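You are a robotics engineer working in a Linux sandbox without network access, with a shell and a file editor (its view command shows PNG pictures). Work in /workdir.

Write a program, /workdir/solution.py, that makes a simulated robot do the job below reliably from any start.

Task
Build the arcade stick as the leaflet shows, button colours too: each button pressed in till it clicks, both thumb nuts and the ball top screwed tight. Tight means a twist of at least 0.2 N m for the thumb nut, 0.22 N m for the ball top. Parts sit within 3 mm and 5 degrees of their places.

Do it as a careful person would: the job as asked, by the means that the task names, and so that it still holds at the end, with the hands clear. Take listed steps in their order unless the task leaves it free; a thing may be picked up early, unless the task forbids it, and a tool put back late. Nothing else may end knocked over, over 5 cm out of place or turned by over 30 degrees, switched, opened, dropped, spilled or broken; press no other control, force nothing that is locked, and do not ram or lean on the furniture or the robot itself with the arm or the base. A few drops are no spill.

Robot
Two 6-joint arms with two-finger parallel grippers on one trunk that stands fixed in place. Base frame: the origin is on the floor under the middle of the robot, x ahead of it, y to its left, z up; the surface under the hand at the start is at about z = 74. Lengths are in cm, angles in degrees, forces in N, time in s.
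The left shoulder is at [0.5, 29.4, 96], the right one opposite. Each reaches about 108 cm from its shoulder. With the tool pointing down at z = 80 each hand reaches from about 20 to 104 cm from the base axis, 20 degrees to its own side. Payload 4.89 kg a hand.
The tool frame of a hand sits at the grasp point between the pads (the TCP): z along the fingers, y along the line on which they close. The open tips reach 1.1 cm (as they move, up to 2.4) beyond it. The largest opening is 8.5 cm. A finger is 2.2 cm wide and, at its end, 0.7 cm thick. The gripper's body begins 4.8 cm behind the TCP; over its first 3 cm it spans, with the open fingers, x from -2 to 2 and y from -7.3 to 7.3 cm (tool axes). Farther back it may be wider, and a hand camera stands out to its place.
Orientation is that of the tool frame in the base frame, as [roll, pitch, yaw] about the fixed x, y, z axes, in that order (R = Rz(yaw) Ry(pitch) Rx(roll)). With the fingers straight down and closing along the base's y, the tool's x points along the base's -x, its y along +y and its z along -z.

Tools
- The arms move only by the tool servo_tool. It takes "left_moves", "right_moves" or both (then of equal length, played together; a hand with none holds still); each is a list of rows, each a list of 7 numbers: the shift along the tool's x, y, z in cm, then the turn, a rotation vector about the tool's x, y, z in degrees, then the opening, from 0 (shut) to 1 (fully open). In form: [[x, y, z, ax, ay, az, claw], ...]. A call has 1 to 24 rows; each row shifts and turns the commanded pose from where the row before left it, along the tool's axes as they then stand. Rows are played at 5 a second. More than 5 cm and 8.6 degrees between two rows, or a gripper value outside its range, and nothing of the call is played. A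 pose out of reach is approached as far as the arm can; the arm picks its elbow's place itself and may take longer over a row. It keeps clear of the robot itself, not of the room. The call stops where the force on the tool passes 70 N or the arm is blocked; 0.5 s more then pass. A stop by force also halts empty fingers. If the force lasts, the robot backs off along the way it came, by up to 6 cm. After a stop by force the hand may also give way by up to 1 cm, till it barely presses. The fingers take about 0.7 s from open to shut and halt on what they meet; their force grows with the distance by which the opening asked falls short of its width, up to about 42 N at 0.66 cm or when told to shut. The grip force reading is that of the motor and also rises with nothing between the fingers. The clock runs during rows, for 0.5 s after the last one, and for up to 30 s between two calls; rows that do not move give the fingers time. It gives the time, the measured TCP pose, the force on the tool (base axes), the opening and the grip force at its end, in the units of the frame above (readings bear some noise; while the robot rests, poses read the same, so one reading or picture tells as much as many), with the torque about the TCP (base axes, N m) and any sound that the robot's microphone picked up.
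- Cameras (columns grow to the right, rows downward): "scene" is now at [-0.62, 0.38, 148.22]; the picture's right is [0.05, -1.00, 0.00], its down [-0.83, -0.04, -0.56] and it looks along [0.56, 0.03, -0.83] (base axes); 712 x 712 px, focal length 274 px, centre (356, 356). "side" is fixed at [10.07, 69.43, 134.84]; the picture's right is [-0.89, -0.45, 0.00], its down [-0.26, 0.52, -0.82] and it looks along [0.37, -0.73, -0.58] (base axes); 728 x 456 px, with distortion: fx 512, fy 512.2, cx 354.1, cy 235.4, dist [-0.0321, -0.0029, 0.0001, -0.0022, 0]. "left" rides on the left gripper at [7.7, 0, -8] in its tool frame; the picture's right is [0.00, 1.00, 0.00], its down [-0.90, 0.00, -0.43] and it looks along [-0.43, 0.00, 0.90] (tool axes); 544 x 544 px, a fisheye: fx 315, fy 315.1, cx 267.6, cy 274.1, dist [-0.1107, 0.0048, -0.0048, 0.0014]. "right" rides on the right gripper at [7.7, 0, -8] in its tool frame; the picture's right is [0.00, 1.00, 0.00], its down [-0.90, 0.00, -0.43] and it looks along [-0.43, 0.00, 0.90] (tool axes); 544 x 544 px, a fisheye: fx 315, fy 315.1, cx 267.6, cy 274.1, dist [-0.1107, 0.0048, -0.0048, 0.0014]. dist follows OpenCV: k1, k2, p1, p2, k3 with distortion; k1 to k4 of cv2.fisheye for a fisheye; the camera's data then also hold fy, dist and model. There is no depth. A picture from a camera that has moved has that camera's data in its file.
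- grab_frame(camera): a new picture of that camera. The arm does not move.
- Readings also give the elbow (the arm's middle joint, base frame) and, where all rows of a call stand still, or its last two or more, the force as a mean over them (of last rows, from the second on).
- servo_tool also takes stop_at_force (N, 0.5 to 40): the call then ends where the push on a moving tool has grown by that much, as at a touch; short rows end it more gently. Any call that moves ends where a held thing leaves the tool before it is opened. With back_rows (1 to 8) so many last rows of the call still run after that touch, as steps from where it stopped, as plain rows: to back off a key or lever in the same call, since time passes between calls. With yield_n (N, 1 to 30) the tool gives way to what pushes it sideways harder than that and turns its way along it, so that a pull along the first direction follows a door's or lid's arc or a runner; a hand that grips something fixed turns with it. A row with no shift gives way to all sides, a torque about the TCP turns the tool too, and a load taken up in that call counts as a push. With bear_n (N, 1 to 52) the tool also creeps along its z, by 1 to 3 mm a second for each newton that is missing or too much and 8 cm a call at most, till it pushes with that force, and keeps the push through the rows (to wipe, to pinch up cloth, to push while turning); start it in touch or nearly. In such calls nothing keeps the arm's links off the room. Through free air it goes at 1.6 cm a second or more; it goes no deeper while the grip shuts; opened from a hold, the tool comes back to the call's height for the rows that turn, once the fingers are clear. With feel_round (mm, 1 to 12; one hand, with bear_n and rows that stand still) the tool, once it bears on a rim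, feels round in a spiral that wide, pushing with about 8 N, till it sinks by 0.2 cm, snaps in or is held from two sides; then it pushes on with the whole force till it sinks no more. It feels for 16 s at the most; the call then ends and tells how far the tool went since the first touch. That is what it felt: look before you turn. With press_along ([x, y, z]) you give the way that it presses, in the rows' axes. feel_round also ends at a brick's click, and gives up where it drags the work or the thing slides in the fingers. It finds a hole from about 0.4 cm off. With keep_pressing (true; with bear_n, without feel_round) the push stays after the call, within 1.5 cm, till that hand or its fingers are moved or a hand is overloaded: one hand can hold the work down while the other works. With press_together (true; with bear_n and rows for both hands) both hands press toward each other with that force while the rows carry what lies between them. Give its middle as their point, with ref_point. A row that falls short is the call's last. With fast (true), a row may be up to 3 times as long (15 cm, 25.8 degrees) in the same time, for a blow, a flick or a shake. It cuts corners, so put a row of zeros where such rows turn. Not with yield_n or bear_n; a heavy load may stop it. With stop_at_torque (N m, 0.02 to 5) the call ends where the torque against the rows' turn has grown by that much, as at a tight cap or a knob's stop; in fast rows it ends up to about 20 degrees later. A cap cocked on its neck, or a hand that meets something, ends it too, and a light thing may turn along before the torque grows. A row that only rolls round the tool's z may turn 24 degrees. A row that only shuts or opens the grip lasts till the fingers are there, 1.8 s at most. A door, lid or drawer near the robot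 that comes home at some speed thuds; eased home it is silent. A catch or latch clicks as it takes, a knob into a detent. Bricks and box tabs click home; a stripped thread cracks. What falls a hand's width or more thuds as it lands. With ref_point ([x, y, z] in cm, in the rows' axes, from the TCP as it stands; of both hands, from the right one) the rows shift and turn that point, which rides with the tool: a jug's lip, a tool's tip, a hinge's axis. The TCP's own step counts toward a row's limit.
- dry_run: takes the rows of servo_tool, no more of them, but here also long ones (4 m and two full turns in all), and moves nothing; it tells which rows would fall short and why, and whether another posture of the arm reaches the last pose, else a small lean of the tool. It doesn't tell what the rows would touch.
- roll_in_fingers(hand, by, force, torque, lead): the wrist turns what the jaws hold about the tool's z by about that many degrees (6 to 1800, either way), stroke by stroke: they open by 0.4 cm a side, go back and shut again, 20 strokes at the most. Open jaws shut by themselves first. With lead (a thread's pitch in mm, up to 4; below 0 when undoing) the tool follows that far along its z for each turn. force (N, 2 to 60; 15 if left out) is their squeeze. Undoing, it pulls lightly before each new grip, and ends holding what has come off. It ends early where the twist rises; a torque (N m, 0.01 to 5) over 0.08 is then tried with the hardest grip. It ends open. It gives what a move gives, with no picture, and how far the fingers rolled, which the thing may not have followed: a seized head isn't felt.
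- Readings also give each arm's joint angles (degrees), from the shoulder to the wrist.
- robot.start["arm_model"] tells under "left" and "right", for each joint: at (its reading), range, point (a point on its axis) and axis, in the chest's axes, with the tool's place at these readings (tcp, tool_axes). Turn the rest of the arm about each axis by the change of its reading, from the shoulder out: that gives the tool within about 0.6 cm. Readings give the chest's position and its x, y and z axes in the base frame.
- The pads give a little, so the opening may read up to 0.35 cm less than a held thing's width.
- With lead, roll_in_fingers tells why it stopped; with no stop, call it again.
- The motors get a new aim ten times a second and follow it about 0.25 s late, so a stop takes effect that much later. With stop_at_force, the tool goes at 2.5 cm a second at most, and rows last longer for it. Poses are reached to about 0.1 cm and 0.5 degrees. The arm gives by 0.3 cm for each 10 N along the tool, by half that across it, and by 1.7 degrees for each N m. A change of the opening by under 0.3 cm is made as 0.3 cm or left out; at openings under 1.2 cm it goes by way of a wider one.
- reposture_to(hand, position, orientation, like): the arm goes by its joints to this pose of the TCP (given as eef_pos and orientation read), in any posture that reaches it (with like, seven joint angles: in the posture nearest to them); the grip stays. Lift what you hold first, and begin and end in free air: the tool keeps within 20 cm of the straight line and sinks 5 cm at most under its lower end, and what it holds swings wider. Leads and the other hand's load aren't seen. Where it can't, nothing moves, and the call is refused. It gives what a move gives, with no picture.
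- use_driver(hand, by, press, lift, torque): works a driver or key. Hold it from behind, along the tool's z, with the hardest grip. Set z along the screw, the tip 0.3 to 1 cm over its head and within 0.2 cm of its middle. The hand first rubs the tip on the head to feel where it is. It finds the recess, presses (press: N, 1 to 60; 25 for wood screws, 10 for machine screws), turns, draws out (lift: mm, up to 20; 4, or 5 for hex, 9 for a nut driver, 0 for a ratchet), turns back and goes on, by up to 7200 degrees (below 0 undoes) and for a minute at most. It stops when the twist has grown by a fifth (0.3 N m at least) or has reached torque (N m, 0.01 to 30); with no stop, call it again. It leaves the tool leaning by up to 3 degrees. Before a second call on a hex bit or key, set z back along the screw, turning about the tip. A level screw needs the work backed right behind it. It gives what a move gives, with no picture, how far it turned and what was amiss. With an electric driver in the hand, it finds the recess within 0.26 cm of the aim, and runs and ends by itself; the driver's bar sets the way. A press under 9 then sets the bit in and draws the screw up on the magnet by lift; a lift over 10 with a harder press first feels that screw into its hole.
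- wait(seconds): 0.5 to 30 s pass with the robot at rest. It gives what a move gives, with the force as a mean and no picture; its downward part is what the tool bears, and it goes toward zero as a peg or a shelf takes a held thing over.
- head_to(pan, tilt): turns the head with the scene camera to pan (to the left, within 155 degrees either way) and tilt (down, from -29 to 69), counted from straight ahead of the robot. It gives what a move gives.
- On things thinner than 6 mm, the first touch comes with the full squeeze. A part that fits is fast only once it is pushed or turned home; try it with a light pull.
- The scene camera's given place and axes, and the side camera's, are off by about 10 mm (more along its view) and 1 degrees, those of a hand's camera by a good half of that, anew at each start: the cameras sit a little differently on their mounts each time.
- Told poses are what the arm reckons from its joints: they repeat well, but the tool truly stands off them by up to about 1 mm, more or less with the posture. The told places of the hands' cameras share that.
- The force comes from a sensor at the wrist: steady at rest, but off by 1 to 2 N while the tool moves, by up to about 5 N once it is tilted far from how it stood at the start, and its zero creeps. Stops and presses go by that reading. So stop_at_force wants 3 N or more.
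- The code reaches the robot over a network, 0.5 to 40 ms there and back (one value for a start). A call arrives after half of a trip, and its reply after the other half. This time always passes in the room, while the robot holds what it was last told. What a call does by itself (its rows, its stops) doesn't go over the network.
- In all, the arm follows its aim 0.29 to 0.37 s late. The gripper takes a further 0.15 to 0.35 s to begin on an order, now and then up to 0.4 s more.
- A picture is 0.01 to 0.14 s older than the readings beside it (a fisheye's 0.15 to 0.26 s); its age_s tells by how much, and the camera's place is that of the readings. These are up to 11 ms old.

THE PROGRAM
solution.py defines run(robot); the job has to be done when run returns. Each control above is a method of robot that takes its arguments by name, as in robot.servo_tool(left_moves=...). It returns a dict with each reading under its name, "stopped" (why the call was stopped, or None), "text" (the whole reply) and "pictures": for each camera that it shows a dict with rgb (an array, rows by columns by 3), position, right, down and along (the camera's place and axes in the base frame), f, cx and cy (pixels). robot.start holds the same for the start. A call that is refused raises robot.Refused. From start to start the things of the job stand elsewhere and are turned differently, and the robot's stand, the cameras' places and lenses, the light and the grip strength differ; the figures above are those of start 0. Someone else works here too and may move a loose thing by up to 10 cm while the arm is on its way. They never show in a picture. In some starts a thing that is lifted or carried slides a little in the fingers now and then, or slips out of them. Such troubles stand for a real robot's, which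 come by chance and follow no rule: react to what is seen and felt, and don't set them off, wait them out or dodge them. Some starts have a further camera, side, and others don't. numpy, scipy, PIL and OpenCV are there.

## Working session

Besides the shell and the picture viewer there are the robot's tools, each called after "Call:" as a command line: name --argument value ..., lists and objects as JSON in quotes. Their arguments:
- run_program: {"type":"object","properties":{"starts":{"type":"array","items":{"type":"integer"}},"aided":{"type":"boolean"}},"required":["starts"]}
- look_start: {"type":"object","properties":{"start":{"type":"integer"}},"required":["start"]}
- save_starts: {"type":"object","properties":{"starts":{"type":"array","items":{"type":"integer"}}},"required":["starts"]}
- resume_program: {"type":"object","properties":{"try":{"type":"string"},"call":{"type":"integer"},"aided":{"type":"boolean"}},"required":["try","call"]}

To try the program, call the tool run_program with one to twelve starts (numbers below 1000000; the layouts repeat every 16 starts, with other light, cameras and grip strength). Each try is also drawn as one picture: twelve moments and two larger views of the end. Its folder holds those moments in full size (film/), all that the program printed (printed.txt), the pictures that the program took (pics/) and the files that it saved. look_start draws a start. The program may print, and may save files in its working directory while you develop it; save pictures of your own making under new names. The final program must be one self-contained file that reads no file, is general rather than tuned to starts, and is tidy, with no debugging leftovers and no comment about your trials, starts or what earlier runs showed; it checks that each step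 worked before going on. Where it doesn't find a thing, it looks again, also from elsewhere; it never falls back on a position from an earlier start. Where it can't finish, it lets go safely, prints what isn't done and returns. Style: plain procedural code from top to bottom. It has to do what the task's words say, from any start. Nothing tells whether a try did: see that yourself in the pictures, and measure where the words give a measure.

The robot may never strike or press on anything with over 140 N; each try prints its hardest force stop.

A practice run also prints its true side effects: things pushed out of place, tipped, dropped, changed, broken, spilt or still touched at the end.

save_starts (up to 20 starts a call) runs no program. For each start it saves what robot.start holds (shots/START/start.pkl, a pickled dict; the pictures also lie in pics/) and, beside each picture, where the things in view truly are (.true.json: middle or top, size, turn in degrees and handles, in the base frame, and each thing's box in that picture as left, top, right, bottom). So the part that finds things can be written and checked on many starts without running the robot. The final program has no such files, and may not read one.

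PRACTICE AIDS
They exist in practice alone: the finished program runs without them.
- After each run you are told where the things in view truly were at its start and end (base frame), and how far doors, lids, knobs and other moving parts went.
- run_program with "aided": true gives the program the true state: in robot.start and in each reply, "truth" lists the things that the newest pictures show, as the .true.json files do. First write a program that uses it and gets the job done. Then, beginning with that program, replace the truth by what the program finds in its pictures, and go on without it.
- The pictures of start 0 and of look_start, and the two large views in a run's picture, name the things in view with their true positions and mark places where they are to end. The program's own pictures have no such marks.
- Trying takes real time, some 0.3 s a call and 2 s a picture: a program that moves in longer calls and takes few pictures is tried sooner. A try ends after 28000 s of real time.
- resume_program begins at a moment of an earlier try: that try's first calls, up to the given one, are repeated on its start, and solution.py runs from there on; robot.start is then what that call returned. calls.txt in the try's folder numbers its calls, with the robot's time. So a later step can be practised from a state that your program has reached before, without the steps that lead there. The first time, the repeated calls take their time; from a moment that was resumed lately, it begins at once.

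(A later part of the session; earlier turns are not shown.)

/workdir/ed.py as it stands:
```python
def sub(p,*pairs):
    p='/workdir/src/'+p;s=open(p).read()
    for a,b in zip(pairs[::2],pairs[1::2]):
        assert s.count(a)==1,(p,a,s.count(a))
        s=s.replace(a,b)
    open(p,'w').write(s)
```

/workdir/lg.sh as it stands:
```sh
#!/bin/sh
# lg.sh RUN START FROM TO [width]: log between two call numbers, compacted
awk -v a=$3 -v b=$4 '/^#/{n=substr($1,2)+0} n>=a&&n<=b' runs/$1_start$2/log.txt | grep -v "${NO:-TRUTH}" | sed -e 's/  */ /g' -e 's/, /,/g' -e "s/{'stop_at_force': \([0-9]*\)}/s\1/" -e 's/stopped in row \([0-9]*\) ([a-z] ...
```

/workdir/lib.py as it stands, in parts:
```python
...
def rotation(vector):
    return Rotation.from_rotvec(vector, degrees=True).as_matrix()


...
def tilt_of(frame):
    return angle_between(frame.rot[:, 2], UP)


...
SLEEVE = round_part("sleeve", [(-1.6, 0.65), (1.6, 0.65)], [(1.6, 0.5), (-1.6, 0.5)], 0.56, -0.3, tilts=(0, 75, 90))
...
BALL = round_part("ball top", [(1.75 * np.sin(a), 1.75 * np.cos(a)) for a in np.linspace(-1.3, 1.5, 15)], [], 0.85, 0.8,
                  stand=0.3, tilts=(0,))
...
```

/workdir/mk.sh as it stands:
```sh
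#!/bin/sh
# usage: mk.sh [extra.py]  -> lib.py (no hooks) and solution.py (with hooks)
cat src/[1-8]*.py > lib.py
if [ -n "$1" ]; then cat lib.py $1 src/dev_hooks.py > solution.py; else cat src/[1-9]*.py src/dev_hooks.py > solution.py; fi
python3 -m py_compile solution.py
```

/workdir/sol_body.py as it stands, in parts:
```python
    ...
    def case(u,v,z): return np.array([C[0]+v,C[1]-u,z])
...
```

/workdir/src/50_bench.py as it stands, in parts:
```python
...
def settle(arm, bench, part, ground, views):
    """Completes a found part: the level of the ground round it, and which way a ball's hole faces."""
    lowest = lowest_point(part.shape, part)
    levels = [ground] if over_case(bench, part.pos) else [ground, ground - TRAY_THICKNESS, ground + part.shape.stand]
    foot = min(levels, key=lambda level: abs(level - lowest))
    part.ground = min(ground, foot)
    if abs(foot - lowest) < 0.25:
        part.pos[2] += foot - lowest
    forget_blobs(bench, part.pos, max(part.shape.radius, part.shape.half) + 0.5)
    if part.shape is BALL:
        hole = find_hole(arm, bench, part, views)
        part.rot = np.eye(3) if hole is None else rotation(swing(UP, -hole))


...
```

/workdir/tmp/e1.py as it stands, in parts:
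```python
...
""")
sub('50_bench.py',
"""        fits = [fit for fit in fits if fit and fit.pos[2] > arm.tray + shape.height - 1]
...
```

```bash
cd /workdir; ./lg.sh 028 136 666 703 200 | grep " dry \|recog\|choose"; NO=XX ./lg.sh 028 136 795 830 200 | grep -v " pic \|look_closely"; ./lg.sh 028 136 600 662 200 | grep  "recog\|choose\|STEP\|work_spot"
```

```text
 = recognise <find_round want black near [29.5 17.1]: black sleeve [29.8,18.08,75.18] rv[-68.9,69.8,68.6] sup 0.85 n131 tilt 90 1.6s
#672 dry reaches<choose_grip<stand_up right hand would fall short: row 3,4,5 (row 3: the arm would meet the other arm; short by 0.2 cm and 23.0 degrees; another postu
#673 dry reaches<choose_grip<stand_up right hand would fall short: row 3,4,5 (row 3: the arm would meet the other arm; short by 0.2 cm and 23.0 degrees; another postu
 = choose_grip <stand_up [29.8,18.08,77.1] rv[126.4,-128.1,-0.0] gap 2.7 room 1.07 cost 1.2
#678 dry reaches<work_spot<stand_up right hand would fall short: row 5 (row 5: the arm would meet the other arm; short by 6.6 cm and 0.0 degrees; no clear posture rea
#679 dry reaches<work_spot<stand_up right hand would fall short: row 5 (row 5: the arm would meet the other arm; short by 7.2 cm and 0.0 degrees; no clear posture rea
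#680 dry reaches<work_spot<stand_up right hand would fall short: row 5 (row 5: the arm would meet the other arm; short by 6.2 cm and 0.0 degrees; no clear posture rea
#681 dry reaches<work_spot<stand_up right hand would fall short: row 5 (row 5: the arm would meet the other arm; short by 3.7 cm and 0.0 degrees; no clear posture rea
#682 dry reaches<work_spot<stand_up right hand would fall short: row 5 (row 5: the arm would meet the other arm; short by 2.1 cm and 0.0 degrees; no clear posture rea
#683 dry reaches<work_spot<stand_up right hand would fall short: row 4,5 (row 4: the arm would meet the other arm; short by 0.8 cm and 26.0 degrees; no clear posture
#684 dry reaches<work_spot<stand_up right hand would fall short: row 4,5 (row 4: the arm would meet the other arm; short by 1.4 cm and 46.0 degrees; no clear posture
#685 dry reaches<work_spot<stand_up right hand would fall short: row 5 (row 5: the arm would meet the other arm; short by 5.0 cm and 0.0 degrees; no clear posture rea
#686 dry reaches<work_spot<stand_up right hand would fall short: row 4,5 (row 4: joint 3 at its end (1 is at the shoulder); short by 0.5 cm and 13.0 degrees; no clea
#687 dry reaches<work_spot<stand_up right hand would fall short: row 4,5 (row 4: joint 3 at its end (1 is at the shoulder); short by 0.4 cm and 8.0 degrees; no clear
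#688 dry reaches<work_spot<stand_up right hand would fall short: row 5 (row 5: joint 3 at its end (1 is at the shoulder); short by 9.2 cm and 2.0 degrees; another pos
 = recognise <find_round want black near [29.6 17.8]: black sleeve [29.75,18.17,75.15] rv[-67.6,68.4,69.6] sup 0.88 n137 tilt 88 1.8s
#700 dry reaches<choose_grip<stand_up right hand would fall short: row 3,4,5 (row 3: the arm would meet the other arm; short by 0.2 cm and 25.0 degrees; another postu
#701 dry reaches<choose_grip<stand_up right hand would fall short: row 3,4,5 (row 3: the arm would meet the other arm; short by 0.2 cm and 25.0 degrees; another postu
 = choose_grip <stand_up [29.75,18.17,77.1] rv[126.6,-128.0,-0.0] gap 2.7 room 1.11 cost 1.1
#795 1377 R set_gap<grasp<stand_up [29.94,11.18,77.29] [180.0,30.0,89.6] Tz -0.05 g 1.29 38.8 
 TRUTH shaft sleeve [30.0,10.2,75.2] y-2 t90
#796 dry reaches<work_spot<stand_up right hand would fall short: row 8 (row 8: the arm would meet the other arm; short by 7.2 cm and 0.0 degrees; no clear posture rea
#797 dry reaches<work_spot<stand_up right hand would fall short: row 8 (row 8: the arm would meet the other arm; short by 7.8 cm and 0.0 degrees; no clear posture rea
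#798 dry reaches<work_spot<stand_up right hand would fall short: row 8 (row 8: the arm would meet the other arm; short by 6.5 cm and 0.0 degrees; no clear posture rea
#799 dry reaches<work_spot<stand_up right hand would fall short: row 8 (row 8: the arm would meet the other arm; short by 4.0 cm and 0.0 degrees; no clear posture rea
#800 dry reaches<work_spot<stand_up right hand would fall short: row 8 (row 8: the arm would meet the other arm; short by 2.4 cm and 0.0 degrees; no clear posture rea
#801 dry reaches<work_spot<stand_up right hand would fall short: row 7,8 (row 7: the arm would meet the other arm; short by 0.9 cm and 27.0 degrees; no clear posture
#802 dry reaches<work_spot<stand_up right hand would fall short: row 7,8 (row 7: the arm would meet the other arm; short by 1.4 cm and 46.0 degrees; no clear posture
#803 dry reaches<work_spot<stand_up right hand would fall short: row 8 (row 8: the arm would meet the other arm; short by 5.3 cm and 0.0 degrees; no clear posture rea
#804 dry reaches<work_spot<stand_up right hand would fall short: row 7,8 (row 7: joint 3 at its end (1 is at the shoulder); short by 0.5 cm and 13.0 degrees; no clea
#805 dry reaches<work_spot<stand_up right hand would fall short: row 7,8 (row 7: joint 3 at its end (1 is at the shoulder); short by 0.4 cm and 8.0 degrees; no clear
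#806 dry reaches<work_spot<stand_up right hand would fall short: row 8 (row 8: joint 3 at its end (1 is at the shoulder); short by 9.2 cm and 2.0 degrees; another pos
#807 dry reaches<work_spot<stand_up right hand would fall short: row 8 (row 8: the arm would meet the other arm; short by 1.2 cm and 0.0 degrees; no clear posture rea
#808 dry reaches<work_spot<stand_up right hand would fall short: row 8 (row 8: the arm would meet the other arm; short by 2.2 cm and 0.0 degrees; no clear posture rea
 = work_spot <stand_up (array([29.86993665,10.14820393,74.56162557]),np.float64(89.49906346002933))
#810 1384 R move<travel<carry [29.77,12.03,82.38] [-176.5,-4.7,-125.2] Tz -0.02 g 1.29 38.6 
 TRUTH shaft sleeve [29.7,11.7,80.1] y90 t55
#811 1385 R move<travel<carry [29.8,12.16,82.31] y-90 g 1.29 38.8 
 TRUTH shaft sleeve [29.8,12.0,80.0] y125 t60
#812 1388 R move<travel<carry [29.81,12.21,78.71] [-179.8,-59.3,-90.8] Tz 0.08 g 1.29 38.6 
 TRUTH shaft sleeve [29.8,10.1,77.7] y109 t1
#813 1391 R feel_down<put_down<stand_up s3 [29.8,12.18,77.19] [-179.8,-59.3,-90.8] Tz 0.04 g 1.29 38.3 TOUCH11
 TRUTH shaft sleeve [29.8,10.1,76.2] y109 t0
#814 1392 R set_gap<release<put_down [29.8,12.18,77.19] [-179.8,-59.3,-90.8] Tz 0.03 g 2.69 0.1 
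 TRUTH shaft sleeve [29.8,10.2,76.2] y109 t0
#815 1394 R move<release<put_down [29.76,12.19,86.56] [-179.8,-59.3,-90.8] g 2.69 0.1 
 = recognise <find_round want black near [29.5 10.1]: black sleeve [29.77,10.17,76.12] rv[-0.0,0.0,-0.0] sup 0.72 n86 tilt 0 1.6s
 = choose_grip <fetch_round [29.77,10.17,78.88] rv[76.1,-163.1,-0.0] gap 2.7 room 2.73 cost 0.0
#823 1403 R move<travel<grasp [29.69,10.14,85.54] y-130 g 2.73 0.0 
#824 1406 R feel_down<grasp<fetch_round s5 [29.75,10.13,78.82] y-130 g 2.73 0.1 
#825 1408 R set_gap<grasp<fetch_round [29.75,10.13,78.82] y-130 g 1.29 38.6 
 TRUTH shaft sleeve [29.8,10.2,76.2] y109 t1
#826 1411 R move<travel<carry [45.38,17.57,88.74] y179 g 1.29 38.4 
 TRUTH shaft sleeve [45.4,17.6,86.1] y59 t1
 = fit_flat <see_panel top panel [45.89,10.0,79.66] rv[0.0,0.0,-90.5] sup 0.87 n102 d[0.02,-0.01,-0.0]
 = fit_held <line_up [45.4,17.63,86.1] rv[-1.3,-1.8,0.1] sup 0.51 n29 d[-0.03,0.06,0.02]
#828 1413 R move<line_up<mount_sleeve [45.37,17.58,88.02] y179 g 1.29 38.4 
 TRUTH shaft sleeve [45.4,17.6,85.4] y59 t1
#829 1418 R feel_down<insert<mount_sleeve s3 [45.38,17.51,83.44] y179 g 1.29 39.0 
 TRUTH shaft sleeve [45.4,17.5,80.8] y59 t1
 = insert <mount_sleeve 80.80 goal 80.76 enough 82.66
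#830 1419 R set_gap<release<mount_sleeve [45.38,17.51,83.44] y179 g 2.55 0.1 
 TRUTH shaft sleeve [45.5,17.5,80.8] y59 t0
#603 STEP mount_sleeve []
 = recognise <find_round want black near [ 27.8 -15.5]: None 1.8s
 = recognise <find_round want black near [57.5 -0.4]: black sleeve [58.15,-0.02,74.58] rv[8.0,89.3,-8.0] sup 0.84 n129 tilt 90 1.5s
 = choose_grip <stand_up [58.15,-0.02,76.5] rv[16.1,179.3,0.0] gap 2.7 room -0.53 cost 1.2
#623 dry reaches<work_spot<stand_up right hand would fall short: row 6 (row 6: the arm would meet the other arm; short by 6.2 cm and 0.0 degrees; no clear posture rea
#624 dry reaches<work_spot<stand_up right hand would fall short: row 6 (row 6: the arm would meet the other arm; short by 6.6 cm and 0.0 degrees; no clear posture rea
#625 dry reaches<work_spot<stand_up right hand would fall short: row 6 (row 6: the arm would meet the other arm; short by 5.9 cm and 0.0 degrees; no clear posture rea
#626 dry reaches<work_spot<stand_up right hand would fall short: row 6 (row 6: the arm would meet the other arm; short by 3.4 cm and 0.0 degrees; no clear posture rea
#627 dry reaches<work_spot<stand_up right hand would fall short: row 6 (row 6: the arm would meet the other arm; short by 1.9 cm and 0.0 degrees; no clear posture rea
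#628 dry reaches<work_spot<stand_up right hand would fall short: row 5,6 (row 5: the arm would meet the other arm; short by 0.8 cm and 25.0 degrees; no clear posture
#629 dry reaches<work_spot<stand_up right hand would fall short: row 5,6 (row 5: the arm would meet the other arm; short by 1.4 cm and 46.0 degrees; no clear posture
#630 dry reaches<work_spot<stand_up right hand would fall short: row 6 (row 6: the arm would meet the other arm; short by 4.7 cm and 0.0 degrees; no clear posture rea
#631 dry reaches<work_spot<stand_up right hand would fall short: row 5,6 (row 5: joint 3 at its end (1 is at the shoulder); short by 0.5 cm and 14.0 degrees; no clea
#632 dry reaches<work_spot<stand_up right hand would fall short: row 5,6 (row 5: joint 3 at its end (1 is at the shoulder); short by 0.5 cm and 8.0 degrees; no clear
#633 dry reaches<work_spot<stand_up right hand would fall short: row 5,6 (row 5: joint 3 at its end (1 is at the shoulder); short by 0.2 cm and 3.0 degrees; no clear
 = work_spot <stand_up (array([29.95103601,18.13840367,74.56910616]),np.float64(89.44500797225909))
 = recognise <find_round want black near [30. 17.9]: black sleeve [30.18,18.2,75.15] rv[-67.6,68.6,69.5] sup 0.88 n137 tilt 88 2.0s
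#644 dry reaches<choose_grip<stand_up right hand would fall short: row 3,4,5 (row 3: the arm would meet the other arm; short by 0.2 cm and 22.0 degrees; another postu
#645 dry reaches<choose_grip<stand_up right hand would fall short: row 3,4,5 (row 3: the arm would meet the other arm; short by 0.2 cm and 22.0 degrees; another postu
 = choose_grip <stand_up [30.18,18.2,77.1] rv[126.5,-128.1,-0.0] gap 2.7 room 0.81 cost 1.1
#650 dry reaches<work_spot<stand_up right hand would fall short: row 5 (row 5: the arm would meet the other arm; short by 6.6 cm and 0.0 degrees; no clear posture rea
#651 dry reaches<work_spot<stand_up right hand would fall short: row 5 (row 5: the arm would meet the other arm; short by 7.2 cm and 0.0 degrees; no clear posture rea
#652 dry reaches<work_spot<stand_up right hand would fall short: row 5 (row 5: the arm would meet the other arm; short by 6.3 cm and 0.0 degrees; no clear posture rea
#653 dry reaches<work_spot<stand_up right hand would fall short: row 5 (row 5: the arm would meet the other arm; short by 3.7 cm and 0.0 degrees; no clear posture rea
#654 dry reaches<work_spot<stand_up right hand would fall short: row 5 (row 5: the arm would meet the other arm; short by 2.2 cm and 0.0 degrees; no clear posture rea
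#655 dry reaches<work_spot<stand_up right hand would fall short: row 4,5 (row 4: the arm would meet the other arm; short by 0.8 cm and 25.0 degrees; no clear posture
#656 dry reaches<work_spot<stand_up right hand would fall short: row 4,5 (row 4: the arm would meet the other arm; short by 1.4 cm and 46.0 degrees; no clear posture
#657 dry reaches<work_spot<stand_up right hand would fall short: row 5 (row 5: the arm would meet the other arm; short by 5.0 cm and 0.0 degrees; no clear posture rea
#658 dry reaches<work_spot<stand_up right hand would fall short: row 4,5 (row 4: joint 3 at its end (1 is at the shoulder); short by 0.5 cm and 13.0 degrees; no clea
#659 dry reaches<work_spot<stand_up right hand would fall short: row 4,5 (row 4: joint 3 at its end (1 is at the shoulder); short by 0.4 cm and 8.0 degrees; no clear
#660 dry reaches<work_spot<stand_up right hand would fall short: row 5 (row 5: joint 3 at its end (1 is at the shoulder); short by 8.2 cm and 1.0 degrees; another pos
 = work_spot <stand_up (array([29.95103601,18.13840367,74.56910616]),np.float64(89.44500797225909))
```

```bash
cd /workdir; python3 - <<'E'
from ed import sub
sub('50_bench.py','''    """Completes a found part: the level of the ground round it, and which way a ball's hole faces."""''','''    """Completes a found part: the level of the ground round it, and which end of a sleeve or ball is its top."""''',
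'''    if part.shape is BALL:
        hole = find_hole''','''    if part.shape is SLEEVE and tilt_of(part) > 84 and part.rot[:, 2] @ bench.case.rot[:, 0] < 0:
        part.rot = part.rot @ rotation([180, 0, 0])
    if part.shape is BALL:
        hole = find_hole''')
E
./mk.sh; NO=XX ./lg.sh 028 145 30 85 230 | grep -v " dry "; NO=XX ./lg.sh 028 143 190 225 200 | grep -v " dry \| pic "
```

```text
#31 36 L move<travel<find_in_view [34.92,8.86,87.6] y-179 Tz 0.03 g 8.51 0.0 
#32 pic 9 find_in_view<fetch_flat<mount_in_case
 = find_flat <find_in_view lever unit [37.83,8.09,77.57] rv[0.2,-0.0,23.2] sup 0.96 n104
#34 38 L move<travel<look_closely [37.77,8.09,86.49] y-175 g 8.51 0.1 
#35 pic 10 look_closely<fetch_flat<mount_in_case
#36 41 L move<travel<look_closely [37.87,8.09,86.48] y114 Tz 0.02 g 8.51 0.1 
#37 pic 11 look_closely<fetch_flat<mount_in_case
 = fit_flat <fetch_flat lever unit [37.78,8.07,77.66] rv[0.4,-0.5,23.4] sup 0.96 n208 d[-0.05,-0.02,0.09]
 = choose_grip <fetch_flat [37.78,8.07,78.3] rv[36.6,-176.2,-0.0] gap 6.7 room 1.10 cost 0.0
#39 44 L move<travel<grasp [37.79,8.08,85.57] y-156 Tz 0.02 g 6.73 0.1 
#40 48 L feel_down<grasp<fetch_flat s5 [37.78,8.09,78.36] y-156 g 6.73 0.0 
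#41 50 L set_gap<grasp<fetch_flat [37.77,8.09,78.37] y-156 g 5.28 29.8 
#42 54 L move<travel<carry [50.39,7.45,81.29] y-179 Tz 0.02 g 5.28 29.7 
 TRUTH lever unit [50.4,7.4,81.6] y180 t0
#43 pic 12 mount_in_case
 = fit_flat <see_case case [51.05,-0.0,79.21] rv[0.0,0.0,-89.7] sup 0.84 n68 d[0.09,0.03,-0.02]
 = fit_held <see_held_flat [50.49,7.41,80.57] rv[-0.2,-0.5,0.3] sup 0.91 n86 d[0.09,-0.02,-0.01]
#44 55 L move<mount_in_case [50.41,7.55,81.06] y-179 Tz 0.02 g 5.28 29.4 
 TRUTH lever unit [50.5,7.5,81.3] y180 t1
#45 pic 13 mount_in_case
 = fit_flat <see_case case [51.07,-0.0,79.21] rv[0.0,0.0,-89.7] sup 0.85 n70 d[0.11,0.03,-0.02]
 = fit_held <see_held_flat [50.51,7.53,80.33] rv[0.3,-0.1,0.3] sup 0.94 n89 d[0.01,0.01,-0.01]
#46 56 L move<mount_in_case [50.43,7.54,80.29] y-179 Tz 0.02 g 5.28 29.7 
 TRUTH lever unit [50.5,7.5,79.9] y-180 t1
#47 58 L feel_down<insert<mount_in_case s3 [50.44,7.55,79.8] y-179 Tz 0.02 g 5.28 30.0 TOUCH5
 TRUTH lever unit [50.5,7.5,79.4] y-180 t1
#48 59 L press<push<insert {'bear_n': 8,'press_along': [-0.005863753840644565,-0.003793562556493995,0.9999756123396341]} [50.46,7.54,79.79] y-179 F [-2.0,1.4,7.4] Tz 0.04 g 5.28 29.8 
 TRUTH lever unit [50.6,7.5,79.4] y-180 t1
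#49 60 L press<push<insert {'bear_n': 8,'press_along': [-0.005863753840644565,-0.003793562556493995,0.9999756123396341]} [50.46,7.53,79.79] y-179 F [-2.6,1.3,7.6] g 5.28 29.8 
#50 67 L press<insert<mount_in_case {'bear_n': 8,'press_along': [-0.005863753840644565,-0.003793562556493995,0.9999756123396341],'feel_round': 2.5} [50.36,7.54,79.76] y-179 Tz -0.03 g 5.28 29.7 the left tool went since the first t
 TRUTH lever unit [50.5,7.5,79.4] y-179 t0
#51 68 L relax<insert<mount_in_case [50.36,7.54,79.81] [179.9,0.6,-179.0] g 5.28 29.8 
#52 69 L relax<insert<mount_in_case [50.36,7.54,79.77] [179.9,0.6,-179.0] g 5.28 30.0 
#53 70 L press<push<insert {'bear_n': 8,'press_along': [0.010471784116245792,-0.0017452326684366307,0.9999436463623116]} [50.38,7.54,79.75] y-179 F [-1.5,1.8,7.6] g 5.28 29.6 
 TRUTH lever unit [50.5,7.5,79.3] y-179 t0
#54 72 L press<push<insert {'bear_n': 8,'press_along': [0.010471784116245792,-0.0017452326684366307,0.9999436463623116]} [50.38,7.53,79.75] y-179 F [-1.4,1.3,7.8] g 5.28 30.1 
!!!! lever unit: the lever unit did not go in
#55 75 L move<travel<carry [37.8,8.04,79.86] y-156 Tz 0.03 g 5.28 29.6 
 TRUTH lever unit [37.9,8.1,79.5] y-157 t1
#56 77 L feel_down<put_down<recover s3 [37.78,8.06,79.07] y-156 Tz 0.02 g 5.28 29.5 TOUCH7
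 TRUTH lever unit [37.9,8.1,78.7] y-157 t1
#57 78 L set_gap<release<put_down [37.79,8.06,79.07] y-156 g 6.73 0.2 
 TRUTH lever unit [37.8,8.0,78.6] y-157 t0
#58 80 L move<release<put_down [37.8,8.03,86.5] y-156 g 6.73 0.1 
#58 STEP mount_in_case ['lever unit']
#60 81 L move<travel<look_closely [37.88,8.12,86.57] y-175 g 8.51 0.1 
#61 pic 14 look_closely<find_fallen<fetch_flat
#62 84 L move<travel<look_closely [37.88,8.11,86.57] y114 g 8.51 0.1 
#63 pic 15 look_closely<find_fallen<fetch_flat
 = find_fallen <fetch_flat lever unit [37.84,7.99,77.64] rv[0.3,-0.1,23.8] sup 0.96 n208 1.2s
#65 86 L move<travel<look_closely [37.87,8.02,86.55] y114 g 8.51 0.0 
#66 pic 16 look_closely<fetch_flat<mount_in_case
#67 89 L move<travel<look_closely [37.89,8.04,86.52] y-175 g 8.51 0.1 
#68 pic 17 look_closely<fetch_flat<mount_in_case
 = fit_flat <fetch_flat lever unit [37.84,7.99,77.61] rv[0.1,-0.8,23.7] sup 0.96 n207 d[0.0,-0.0,-0.03]
 = choose_grip <fetch_flat [37.84,7.99,78.25] rv[37.0,-176.2,-0.0] gap 6.7 room 1.02 cost 0.0
#70 91 L move<travel<grasp [37.77,7.93,85.51] y-156 g 6.73 0.1 
#71 95 L feel_down<grasp<fetch_flat s5 [37.85,7.97,78.33] y-156 Tz 0.02 g 6.73 0.1 
#72 97 L set_gap<grasp<fetch_flat [37.82,7.99,78.33] y-156 g 5.28 29.2 
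 TRUTH lever unit [37.9,8.0,78.6] y-156 t0
#73 100 L move<travel<carry [50.44,7.49,81.38] y-179 Tz 0.03 g 5.28 29.3 
 TRUTH lever unit [50.5,7.5,81.7] y-180 t0
#74 pic 18 mount_in_case
 = fit_flat <see_case case [51.03,-0.04,79.2] rv[0.0,0.0,-89.6] sup 0.82 n71 d[0.06,-0.01,-0.02]
 = fit_held <see_held_flat [50.54,7.43,80.68] rv[-0.1,-0.4,0.6] sup 0.91 n86 d[0.08,-0.05,0.02]
#75 102 L move<mount_in_case [50.39,7.51,81.04] y-179 Tz 0.03 g 5.28 29.8 
 TRUTH lever unit [50.4,7.5,81.4] y180 t0
#76 pic 19 mount_in_case
 = fit_flat <see_case case [51.05,-0.03,79.2] rv[0.0,0.0,-89.6] sup 0.85 n68 d[0.09,0.01,-0.02]
 = fit_held <see_held_flat [50.5,7.44,80.34] rv[0.0,-0.1,0.4] sup 0.93 n87 d[0.01,-0.01,-0.01]
#77 103 L move<mount_in_case [50.38,7.6,80.29] y-179 g 5.28 29.4 
 TRUTH lever unit [50.4,7.6,80.6] y180 t0
#78 106 L feel_down<insert<mount_in_case s3 [50.41,7.57,79.05] y-179 Tz 0.04 g 5.28 29.6 TOUCH8
 TRUTH lever unit [50.5,7.6,79.4] y-180 t0
 = insert <mount_in_case 78.35 goal 78.05 enough 78.60
#79 107 L press<mount_in_case {'bear_n': 10,'press_along': [-0.006184394991422836,-0.0031250789125701266,0.9999759932820291]} [50.4,7.56,79.04] y-179 F [-2.2,0.5,8.2] Tz 0.04 g 5.28 29.8 
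 TRUTH lever unit [50.5,7.5,79.3] y-180 t0
#80 109 L set_gap<release<mount_in_case [50.4,7.56,79.04] y-179 Tz 0.03 g 6.27 0.1 
#81 110 L move<release<mount_in_case [50.36,7.52,86.51] y-179 g 6.27 0.2 
#82 112 L move<mount_in_case [50.36,7.54,87.03] y-179 Tz -0.02 g 8.48 0.0 
#83 pic 20 mount_in_case
 = fit_flat <see_case case [51.0,-0.0,79.2] rv[-0.0,0.0,-89.6] sup 0.93 n178 d[0.04,0.03,-0.03]
 = fit_flat <mount_in_case lever unit [50.5,7.51,78.29] rv[0.1,-0.2,0.4] sup 0.96 n104 d[0.05,0.02,-0.06]
#83 STEP mount_in_case ['encoder board']
 = find_fallen <fetch_flat encoder board None
#85 114 L move<travel<find_in_view [35.01,-2.61,87.49] y-179 g 8.48 0.0 
#190 414 R set_gap<touch_height<screw_on [49.76,20.82,86.62] y179 g 0.0 34.2 
#191 415 R move<touch_height<screw_on [49.77,20.84,84.49] y179 g 0.0 33.8 
#192 418 R feel_down<touch_height<screw_on s3 [49.73,20.82,83.43] y179 g 0.0 34.1 TOUCH8
 = touch_height <screw_on 81.01 off -0.06
#193 419 R move<screw_on [49.75,20.85,86.39] y179 g 0.0 33.3 
#193 STEP screw_on ['thumb nut','yellow',(10.8,6.3)]
#195 422 R move<travel<look_closely [39.29,-16.8,86.7] y163 g 8.53 0.1 
#197 425 R move<travel<look_closely [39.31,-16.81,86.65] y-126 g 8.53 0.1 
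 = recognise <find_round want yellow near [ 39.2 -16.7]: yellow thumb nut [39.3,-16.76,75.25] rv[-0.0,0.0,0.0] sup 0.80 n144 tilt 0 1.2s
 = choose_grip <fetch_round [39.3,-16.76,77.45] rv[31.3,177.3,0.0] gap 4.0 room 0.78 cost 0.0
#201 430 R move<travel<grasp [39.29,-16.72,85.68] y159 g 3.95 0.1 
#202 434 R feel_down<grasp<fetch_round s5 [39.29,-16.72,77.48] y160 g 3.95 0.1 
 TRUTH thumb nut [44.9,-14.7,75.3] y130 t0
#203 435 R set_gap<grasp<fetch_round [39.29,-16.72,77.48] y160 g 0.0 33.5 
!!!! thumb nut: the fingers did not shut on the thumb nut
#204 437 R set_gap<release<recover [39.29,-16.72,77.48] y160 g 0.8 0.0 
#205 438 R move<release<recover [39.23,-16.73,86.64] y160 g 0.8 0.0 
#205 STEP screw_on ['thumb nut','yellow',(10.8,6.3)]
#207 440 R move<travel<look_closely [39.32,-16.72,86.65] y163 g 8.53 0.0 
#209 443 R move<travel<look_closely [39.29,-16.77,86.62] y-126 g 8.53 0.1 
 = recognise <find_round want yellow near [ 39.3 -16.8]: None 1.3s
#212 446 R move<travel<look_closely [44.66,-14.73,86.69] y-126 g 8.53 0.1 
#214 448 R move<travel<look_closely [44.69,-14.72,86.55] y164 g 8.53 0.0 
 = recognise <find_round want yellow near [ 44.8 -14.7]: yellow thumb nut [44.87,-14.67,75.29] rv[-0.0,0.0,-0.0] sup 0.76 n136 tilt 0 1.3s
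 = choose_grip <fetch_round [44.87,-14.67,77.45] rv[46.6,-173.9,-0.0] gap 4.0 room 0.17 cost 0.0 1.3s
#218 453 R move<travel<grasp [44.83,-14.69,85.7] y-149 g 4.0 0.1 
#219 457 R feel_down<grasp<fetch_round s5 [44.87,-14.68,77.31] y-149 g 4.0 0.1 
#220 459 R set_gap<grasp<fetch_round [44.86,-14.68,77.31] y-149 g 2.55 41.3 
 TRUTH thumb nut [44.9,-14.7,75.3] y130 t1
#221 463 R move<travel<carry [62.25,-0.78,84.53] y179 g 2.55 41.9 
 TRUTH thumb nut [62.3,-0.8,82.5] y100 t1
 = fit_flat <see_panel top panel [55.93,9.97,79.72] rv[0.1,0.0,-90.0] sup 0.93 n273 d[-0.1,-0.04,-0.01]
 = fit_held <line_up [62.36,-0.79,82.46] rv[-0.2,-2.4,0.0] sup 0.78 n62 d[0.09,-0.01,-0.08]
#223 464 R move<line_up<screw_on [62.21,-0.82,83.98] y179 g 2.55 41.3 
 TRUTH thumb nut [62.2,-0.8,82.0] y100 t1
#224 466 R feel_down<insert<screw_on s3 [62.23,-0.79,83.01] y179 g 2.52 41.9 TOUCH7
 TRUTH top panel [55.9,10.0,79.5] y-90 t0; thumb nut [62.2,-0.8,81.0] y101 t0
 = insert <screw_on 80.94 goal 80.61 enough 81.21
#225 467 R press<screw_on {'bear_n': 6,'press_along': [1.5266646848330213e-07,0.0011164361404327793,0.9999993767849664]} [62.22,-0.79,83.01] y179 F [2.5,0.7,4.6] g 2.52 41.8 
```

```bash
cd /workdir; cat src/35_flat.py src/40_blobs.py; grep -l "Traceback" runs/*/log.txt; cat mk.sh; awk 'length>120{print FILENAME":"FNR": "length}' src/[1-9]*.py
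```

```text
# ---------------------------------------------------------------- flat parts
# A flat part is searched for by the edges at one level of its outline. Its frame lies on its
# upper face, height over what it rests on. Where a wall faces the camera, the edge shows as a
# double line and is left out, unless the part is thin. A fit needs a support of least.

def flat_part(name, outlines, height, least, level=0.0, thin=False):
    outline = np.vstack(outlines)
    return SimpleNamespace(name=name, outline=outline, height=height, least=least, level=level, thin=thin,
                           size=np.abs(outline[:, :2]).max(0))


PANEL = flat_part("top panel", [rectangle(0, 0, 0, *CASE_HALF, 1, 0.5), circle(*LEVER_PLACE, 0, 1.2, 1, True)]
                  + [circle(*stud, 0, 0.35, 1, True) for stud in STUDS]
                  + [circle(*place, 0, HOLE_RADIUS[colour], 1, True) for colour, place in BUTTONS], PANEL_ON_RAILS, 0.7)
CASE = flat_part("case", [rectangle(0, 0, 0, 12.48, 7.99, -1, 0.5), rectangle(*LEVER_PLACE, -3.05, 2.8, 2.8, 1)]
                 + [circle(*stud, 0, 0.69, 1) for stud in STUDS]
                 + [circle(BOARD_PLACE[0] + x, 0, -3.4, 0.48, 1) for x in (-3.4, 3.4)], CASE_HEIGHT, 0.6)
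LEVER = flat_part("lever unit", [rectangle(0, 0, 0, 2.625, 2.625, 0, 0.2)], 3.1, 0.8, thin=True)
BOARD = flat_part("encoder board", [np.array([row for row in rectangle(0, 0, 0, 4.0, 1.8, 0, 0.2) if abs(row[0]) > 2.9]),
                                    circle(-3.4, 0, 0, 0.28, 0, True), circle(3.4, 0, 0, 0.28, 0, True),
                                    rectangle(-0.7, 0, 0.1, 0.5, 0.5, 0, 0.1), rectangle(1.85, 1.11, 1.0, 0.65, 0.69, 0, 0.15),
                                    rectangle(0, -1.44, 0.8, 2.73, 0.36, 1, 0.2), rectangle(-1.15, 1.44, 0.8, 1.57, 0.36, 1, 0.2)],
                  0.16, 0.77, level=0.8)


def flat_edges(shape, covered=()):
    """A function that gives the part's visible edges for a view and a pose. covered lists the
    (place, radius) of what stands on it."""
    outline = shape.outline
    for place, radius in covered:
        outline = outline[level_distance(outline[:, :2], place) > radius]

    def edges_of(view, frame):
        walled = (unit(seen_from(frame, view.pos) - outline[:, :3]) * outline[:, 3:6]).sum(1) > 0.05
        return outline if shape.thin else outline[~walled]

    return edges_of


def fit_flat(views, shape, start, spread, reaches=(6, 4, 3, 2, 2), covered=()):
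    return fit_edges(views, flat_edges(shape, covered), start, spread, reaches)


def best_supported(fits):
    return max(filter(None, fits), key=lambda fit: fit.support, default=None)


def find_flat(views, shape, near, reach, turns=range(0, 360, 4), covered=(), barred=None):
    """The pose of the part in about the plane of the pose near and within reach of it, or None."""
    edges, lift = shape.outline[np.abs(shape.outline[:, 2] - shape.level) < 0.25], pose(shape.level * UP, np.eye(3))
    guesses = match_outline(views[0], edges, compose(near, lift), reach, turns, 0.12 + shape.size[0] / 100, barred)
    spread = [0.6, 0.6, 0.03, 0.1, 0.1, 3] if shape is CASE else [0.6, 0.6, 0.6, 2, 2, 3]
    fits = [fit_flat(views, shape, compose(guess, inverse(lift)), spread, (8, 6, 4, 3, 2, 2), covered) for guess in guesses]
    return best_supported(fit for fit in fits if fit.support > shape.least and fit.count > 70)


def calibrate(arm, panel):
    """Learns how the camera sits on the hand, from views of the panel and a touch on it.
    Returns the panel's pose."""
    yaw = natural_yaw(arm, panel.pos) / 2
    stations = [pose(panel.pos + 9.5 * UP, tool_rotation(yaw + turn)) for turn in (-70, 0, 70)]
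    slanting = [viewpoint(panel.pos, 20, yaw + turn, 27) for turn in (50, 80, 110, 140)]
    stations += [station for station in slanting if reaches(arm, station)][:1] + [viewpoint(panel.pos, 21, yaw, -15)]
    points, sights = PANEL.outline[::4, :3], []
    for station in stations:
        move(arm, station, gap=FULL_GAP)
        view = look(arm)
        fit = best_supported(find_flat([view], PANEL, level_pose(panel, panel.pos[2] + lift), 3.5, range(-6, 7, 2))
                             for lift in np.linspace(-2.4, 2.4, 7))
        if fit:
            sights.append((view, project(view, points @ fit.rot.T + fit.pos)))
    require(len(sights) >= 4, "the top panel is not where it was seen")

    def misses(x, touched):
        placed = nudged(panel, x[6:])
        return np.concatenate([(project(mounted(view, x[:6]), points @ placed.rot.T + placed.pos) - pixels)
                               [in_picture(view, pixels)].ravel() for view, pixels in sights]
                              + [x[:6], np.full(50, 0 if touched is None else 20 * (placed.pos[2] - touched))])

    result = least_squares(misses, np.r_[arm.mount, np.zeros(6)], loss="soft_l1", args=(None,))
    spot = point_of(nudged(panel, result.x[6:]), *PANEL_WEB)
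    move(arm, pose(spot + 8 * UP, tool_rotation(yaw)), gap=0)
    touched = touch_height(arm, spot, 1.8)
    move(arm, at_height(arm.aim, spot[2] + 9.5))
    result = least_squares(misses, result.x, loss="soft_l1", args=(touched,))
    require(abs(touched - spot[2]) < 1.1 and np.median(np.abs(result.fun)) < 1, "the views of the panel disagree")
    arm.mount = result.x[:6]
    return nudged(panel, result.x[6:])


# ---------------------------------------------------------------- patches of colour

def tints(rgb):
    """For each colour, how strongly each pixel shows it, and from what strength on that counts."""
    r, g, b = np.moveaxis(np.log(rgb.astype(np.float32) + 8), -1, 0)
    return {"red": (np.maximum(r - np.maximum(g, b), 0.1), 0.35),
            "yellow": (np.maximum(np.minimum(r, g) - b, 0.1), 0.2),
            "green": (np.maximum(g - np.maximum(r, b), 0.0), 0.12),
            "blue": (np.maximum(b - g, 0.0), 0.15),
            "white": (np.minimum(np.minimum(r, g), b), 0.14),
            "grey": (np.minimum(r - b, -0.1), 0.3),
            "black": (-np.maximum(np.maximum(r, g), b), 0.55)}


def standing_out(strength, length):
    """What is left of the strength when all that runs on for this many cells is taken off."""
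    ground = []
    for angle in range(0, 180, 15):
        line = np.zeros((2 * (length // 2) + 1,) * 2, np.uint8)
        end = np.round(spin(angle)[:2, 0] * (length // 2)).astype(int)
        cv2.line(line, tuple((length // 2 - end).tolist()), tuple((length // 2 + end).tolist()), 1)
        ground.append(cv2.morphologyEx(strength, cv2.MORPH_OPEN, line))
    return strength - np.max(ground, 0)


def find_blobs(view, centre, half, cell=0.15):
    grid = level_grid(centre, half, cell)
    pixels = project(view, grid)
    image = cv2.GaussianBlur(sample(view.rgb, pixels), (0, 0), 0.9)
    coarse = grid[::4, ::4]
    hidden = behind_hand(view, coarse.reshape(-1, 3)).reshape(coarse.shape[:2])
    hidden = cv2.dilate(cv2.resize(hidden.astype(np.uint8), grid.shape[1::-1]), np.ones((7, 7)))
    seen = in_picture(view, pixels) & (hidden == 0)
    blobs = []
    for colour, (strength, least) in tints(image).items():
        strength = standing_out(strength, int(8 / cell))
        mask = cv2.morphologyEx(((strength > least) & seen).astype(np.uint8), cv2.MORPH_CLOSE, np.ones((3, 3)))
        cv2.drawContours(mask, cv2.findContours(mask, cv2.RETR_EXTERNAL, cv2.CHAIN_APPROX_SIMPLE)[0], -1, 1, -1)
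        depth = cv2.distanceTransform(np.pad(mask, 1), cv2.DIST_L2, 5)[1:-1, 1:-1] * cell
        depth = cv2.GaussianBlur(depth, (0, 0), 0.7) + 0.06
        while depth.max() > (0.45 if colour == "black" else 0.8):
            _, radius, _, (column, row) = cv2.minMaxLoc(depth)
            cv2.circle(depth, (column, row), int((radius + 1.0) / cell), 0, -1)
            blobs.append(SimpleNamespace(colour=colour, pos=grid[row, column], radius=radius))
    return blobs


runs/012_start48/log.txt
runs/012_start50/log.txt
runs/012_start52/log.txt
runs/012_start56/log.txt
runs/012_start58/log.txt
runs/012_start60/log.txt
runs/012_start61/log.txt
runs/012_start63/log.txt
#!/bin/sh
# usage: mk.sh [extra.py]  -> lib.py (no hooks) and solution.py (with hooks)
cat src/[1-8]*.py > lib.py
if [ -n "$1" ]; then cat lib.py $1 src/dev_hooks.py > solution.py; else cat src/[1-9]*.py src/dev_hooks.py > solution.py; fi
python3 -m py_compile solution.py
src/35_flat.py:19: 121
src/35_flat.py:21: 127
src/35_flat.py:22: 131
src/35_flat.py:53: 124
src/45_round.py:48: 122
src/45_round.py:81: 121
src/50_bench.py:128: 121
src/50_bench.py:152: 126
src/50_bench.py:157: 122
src/60_handle.py:23: 124
src/60_handle.py:38: 124
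src/60_handle.py:114: 123
src/70_steps.py:96: 126
src/70_steps.py:211: 121
```

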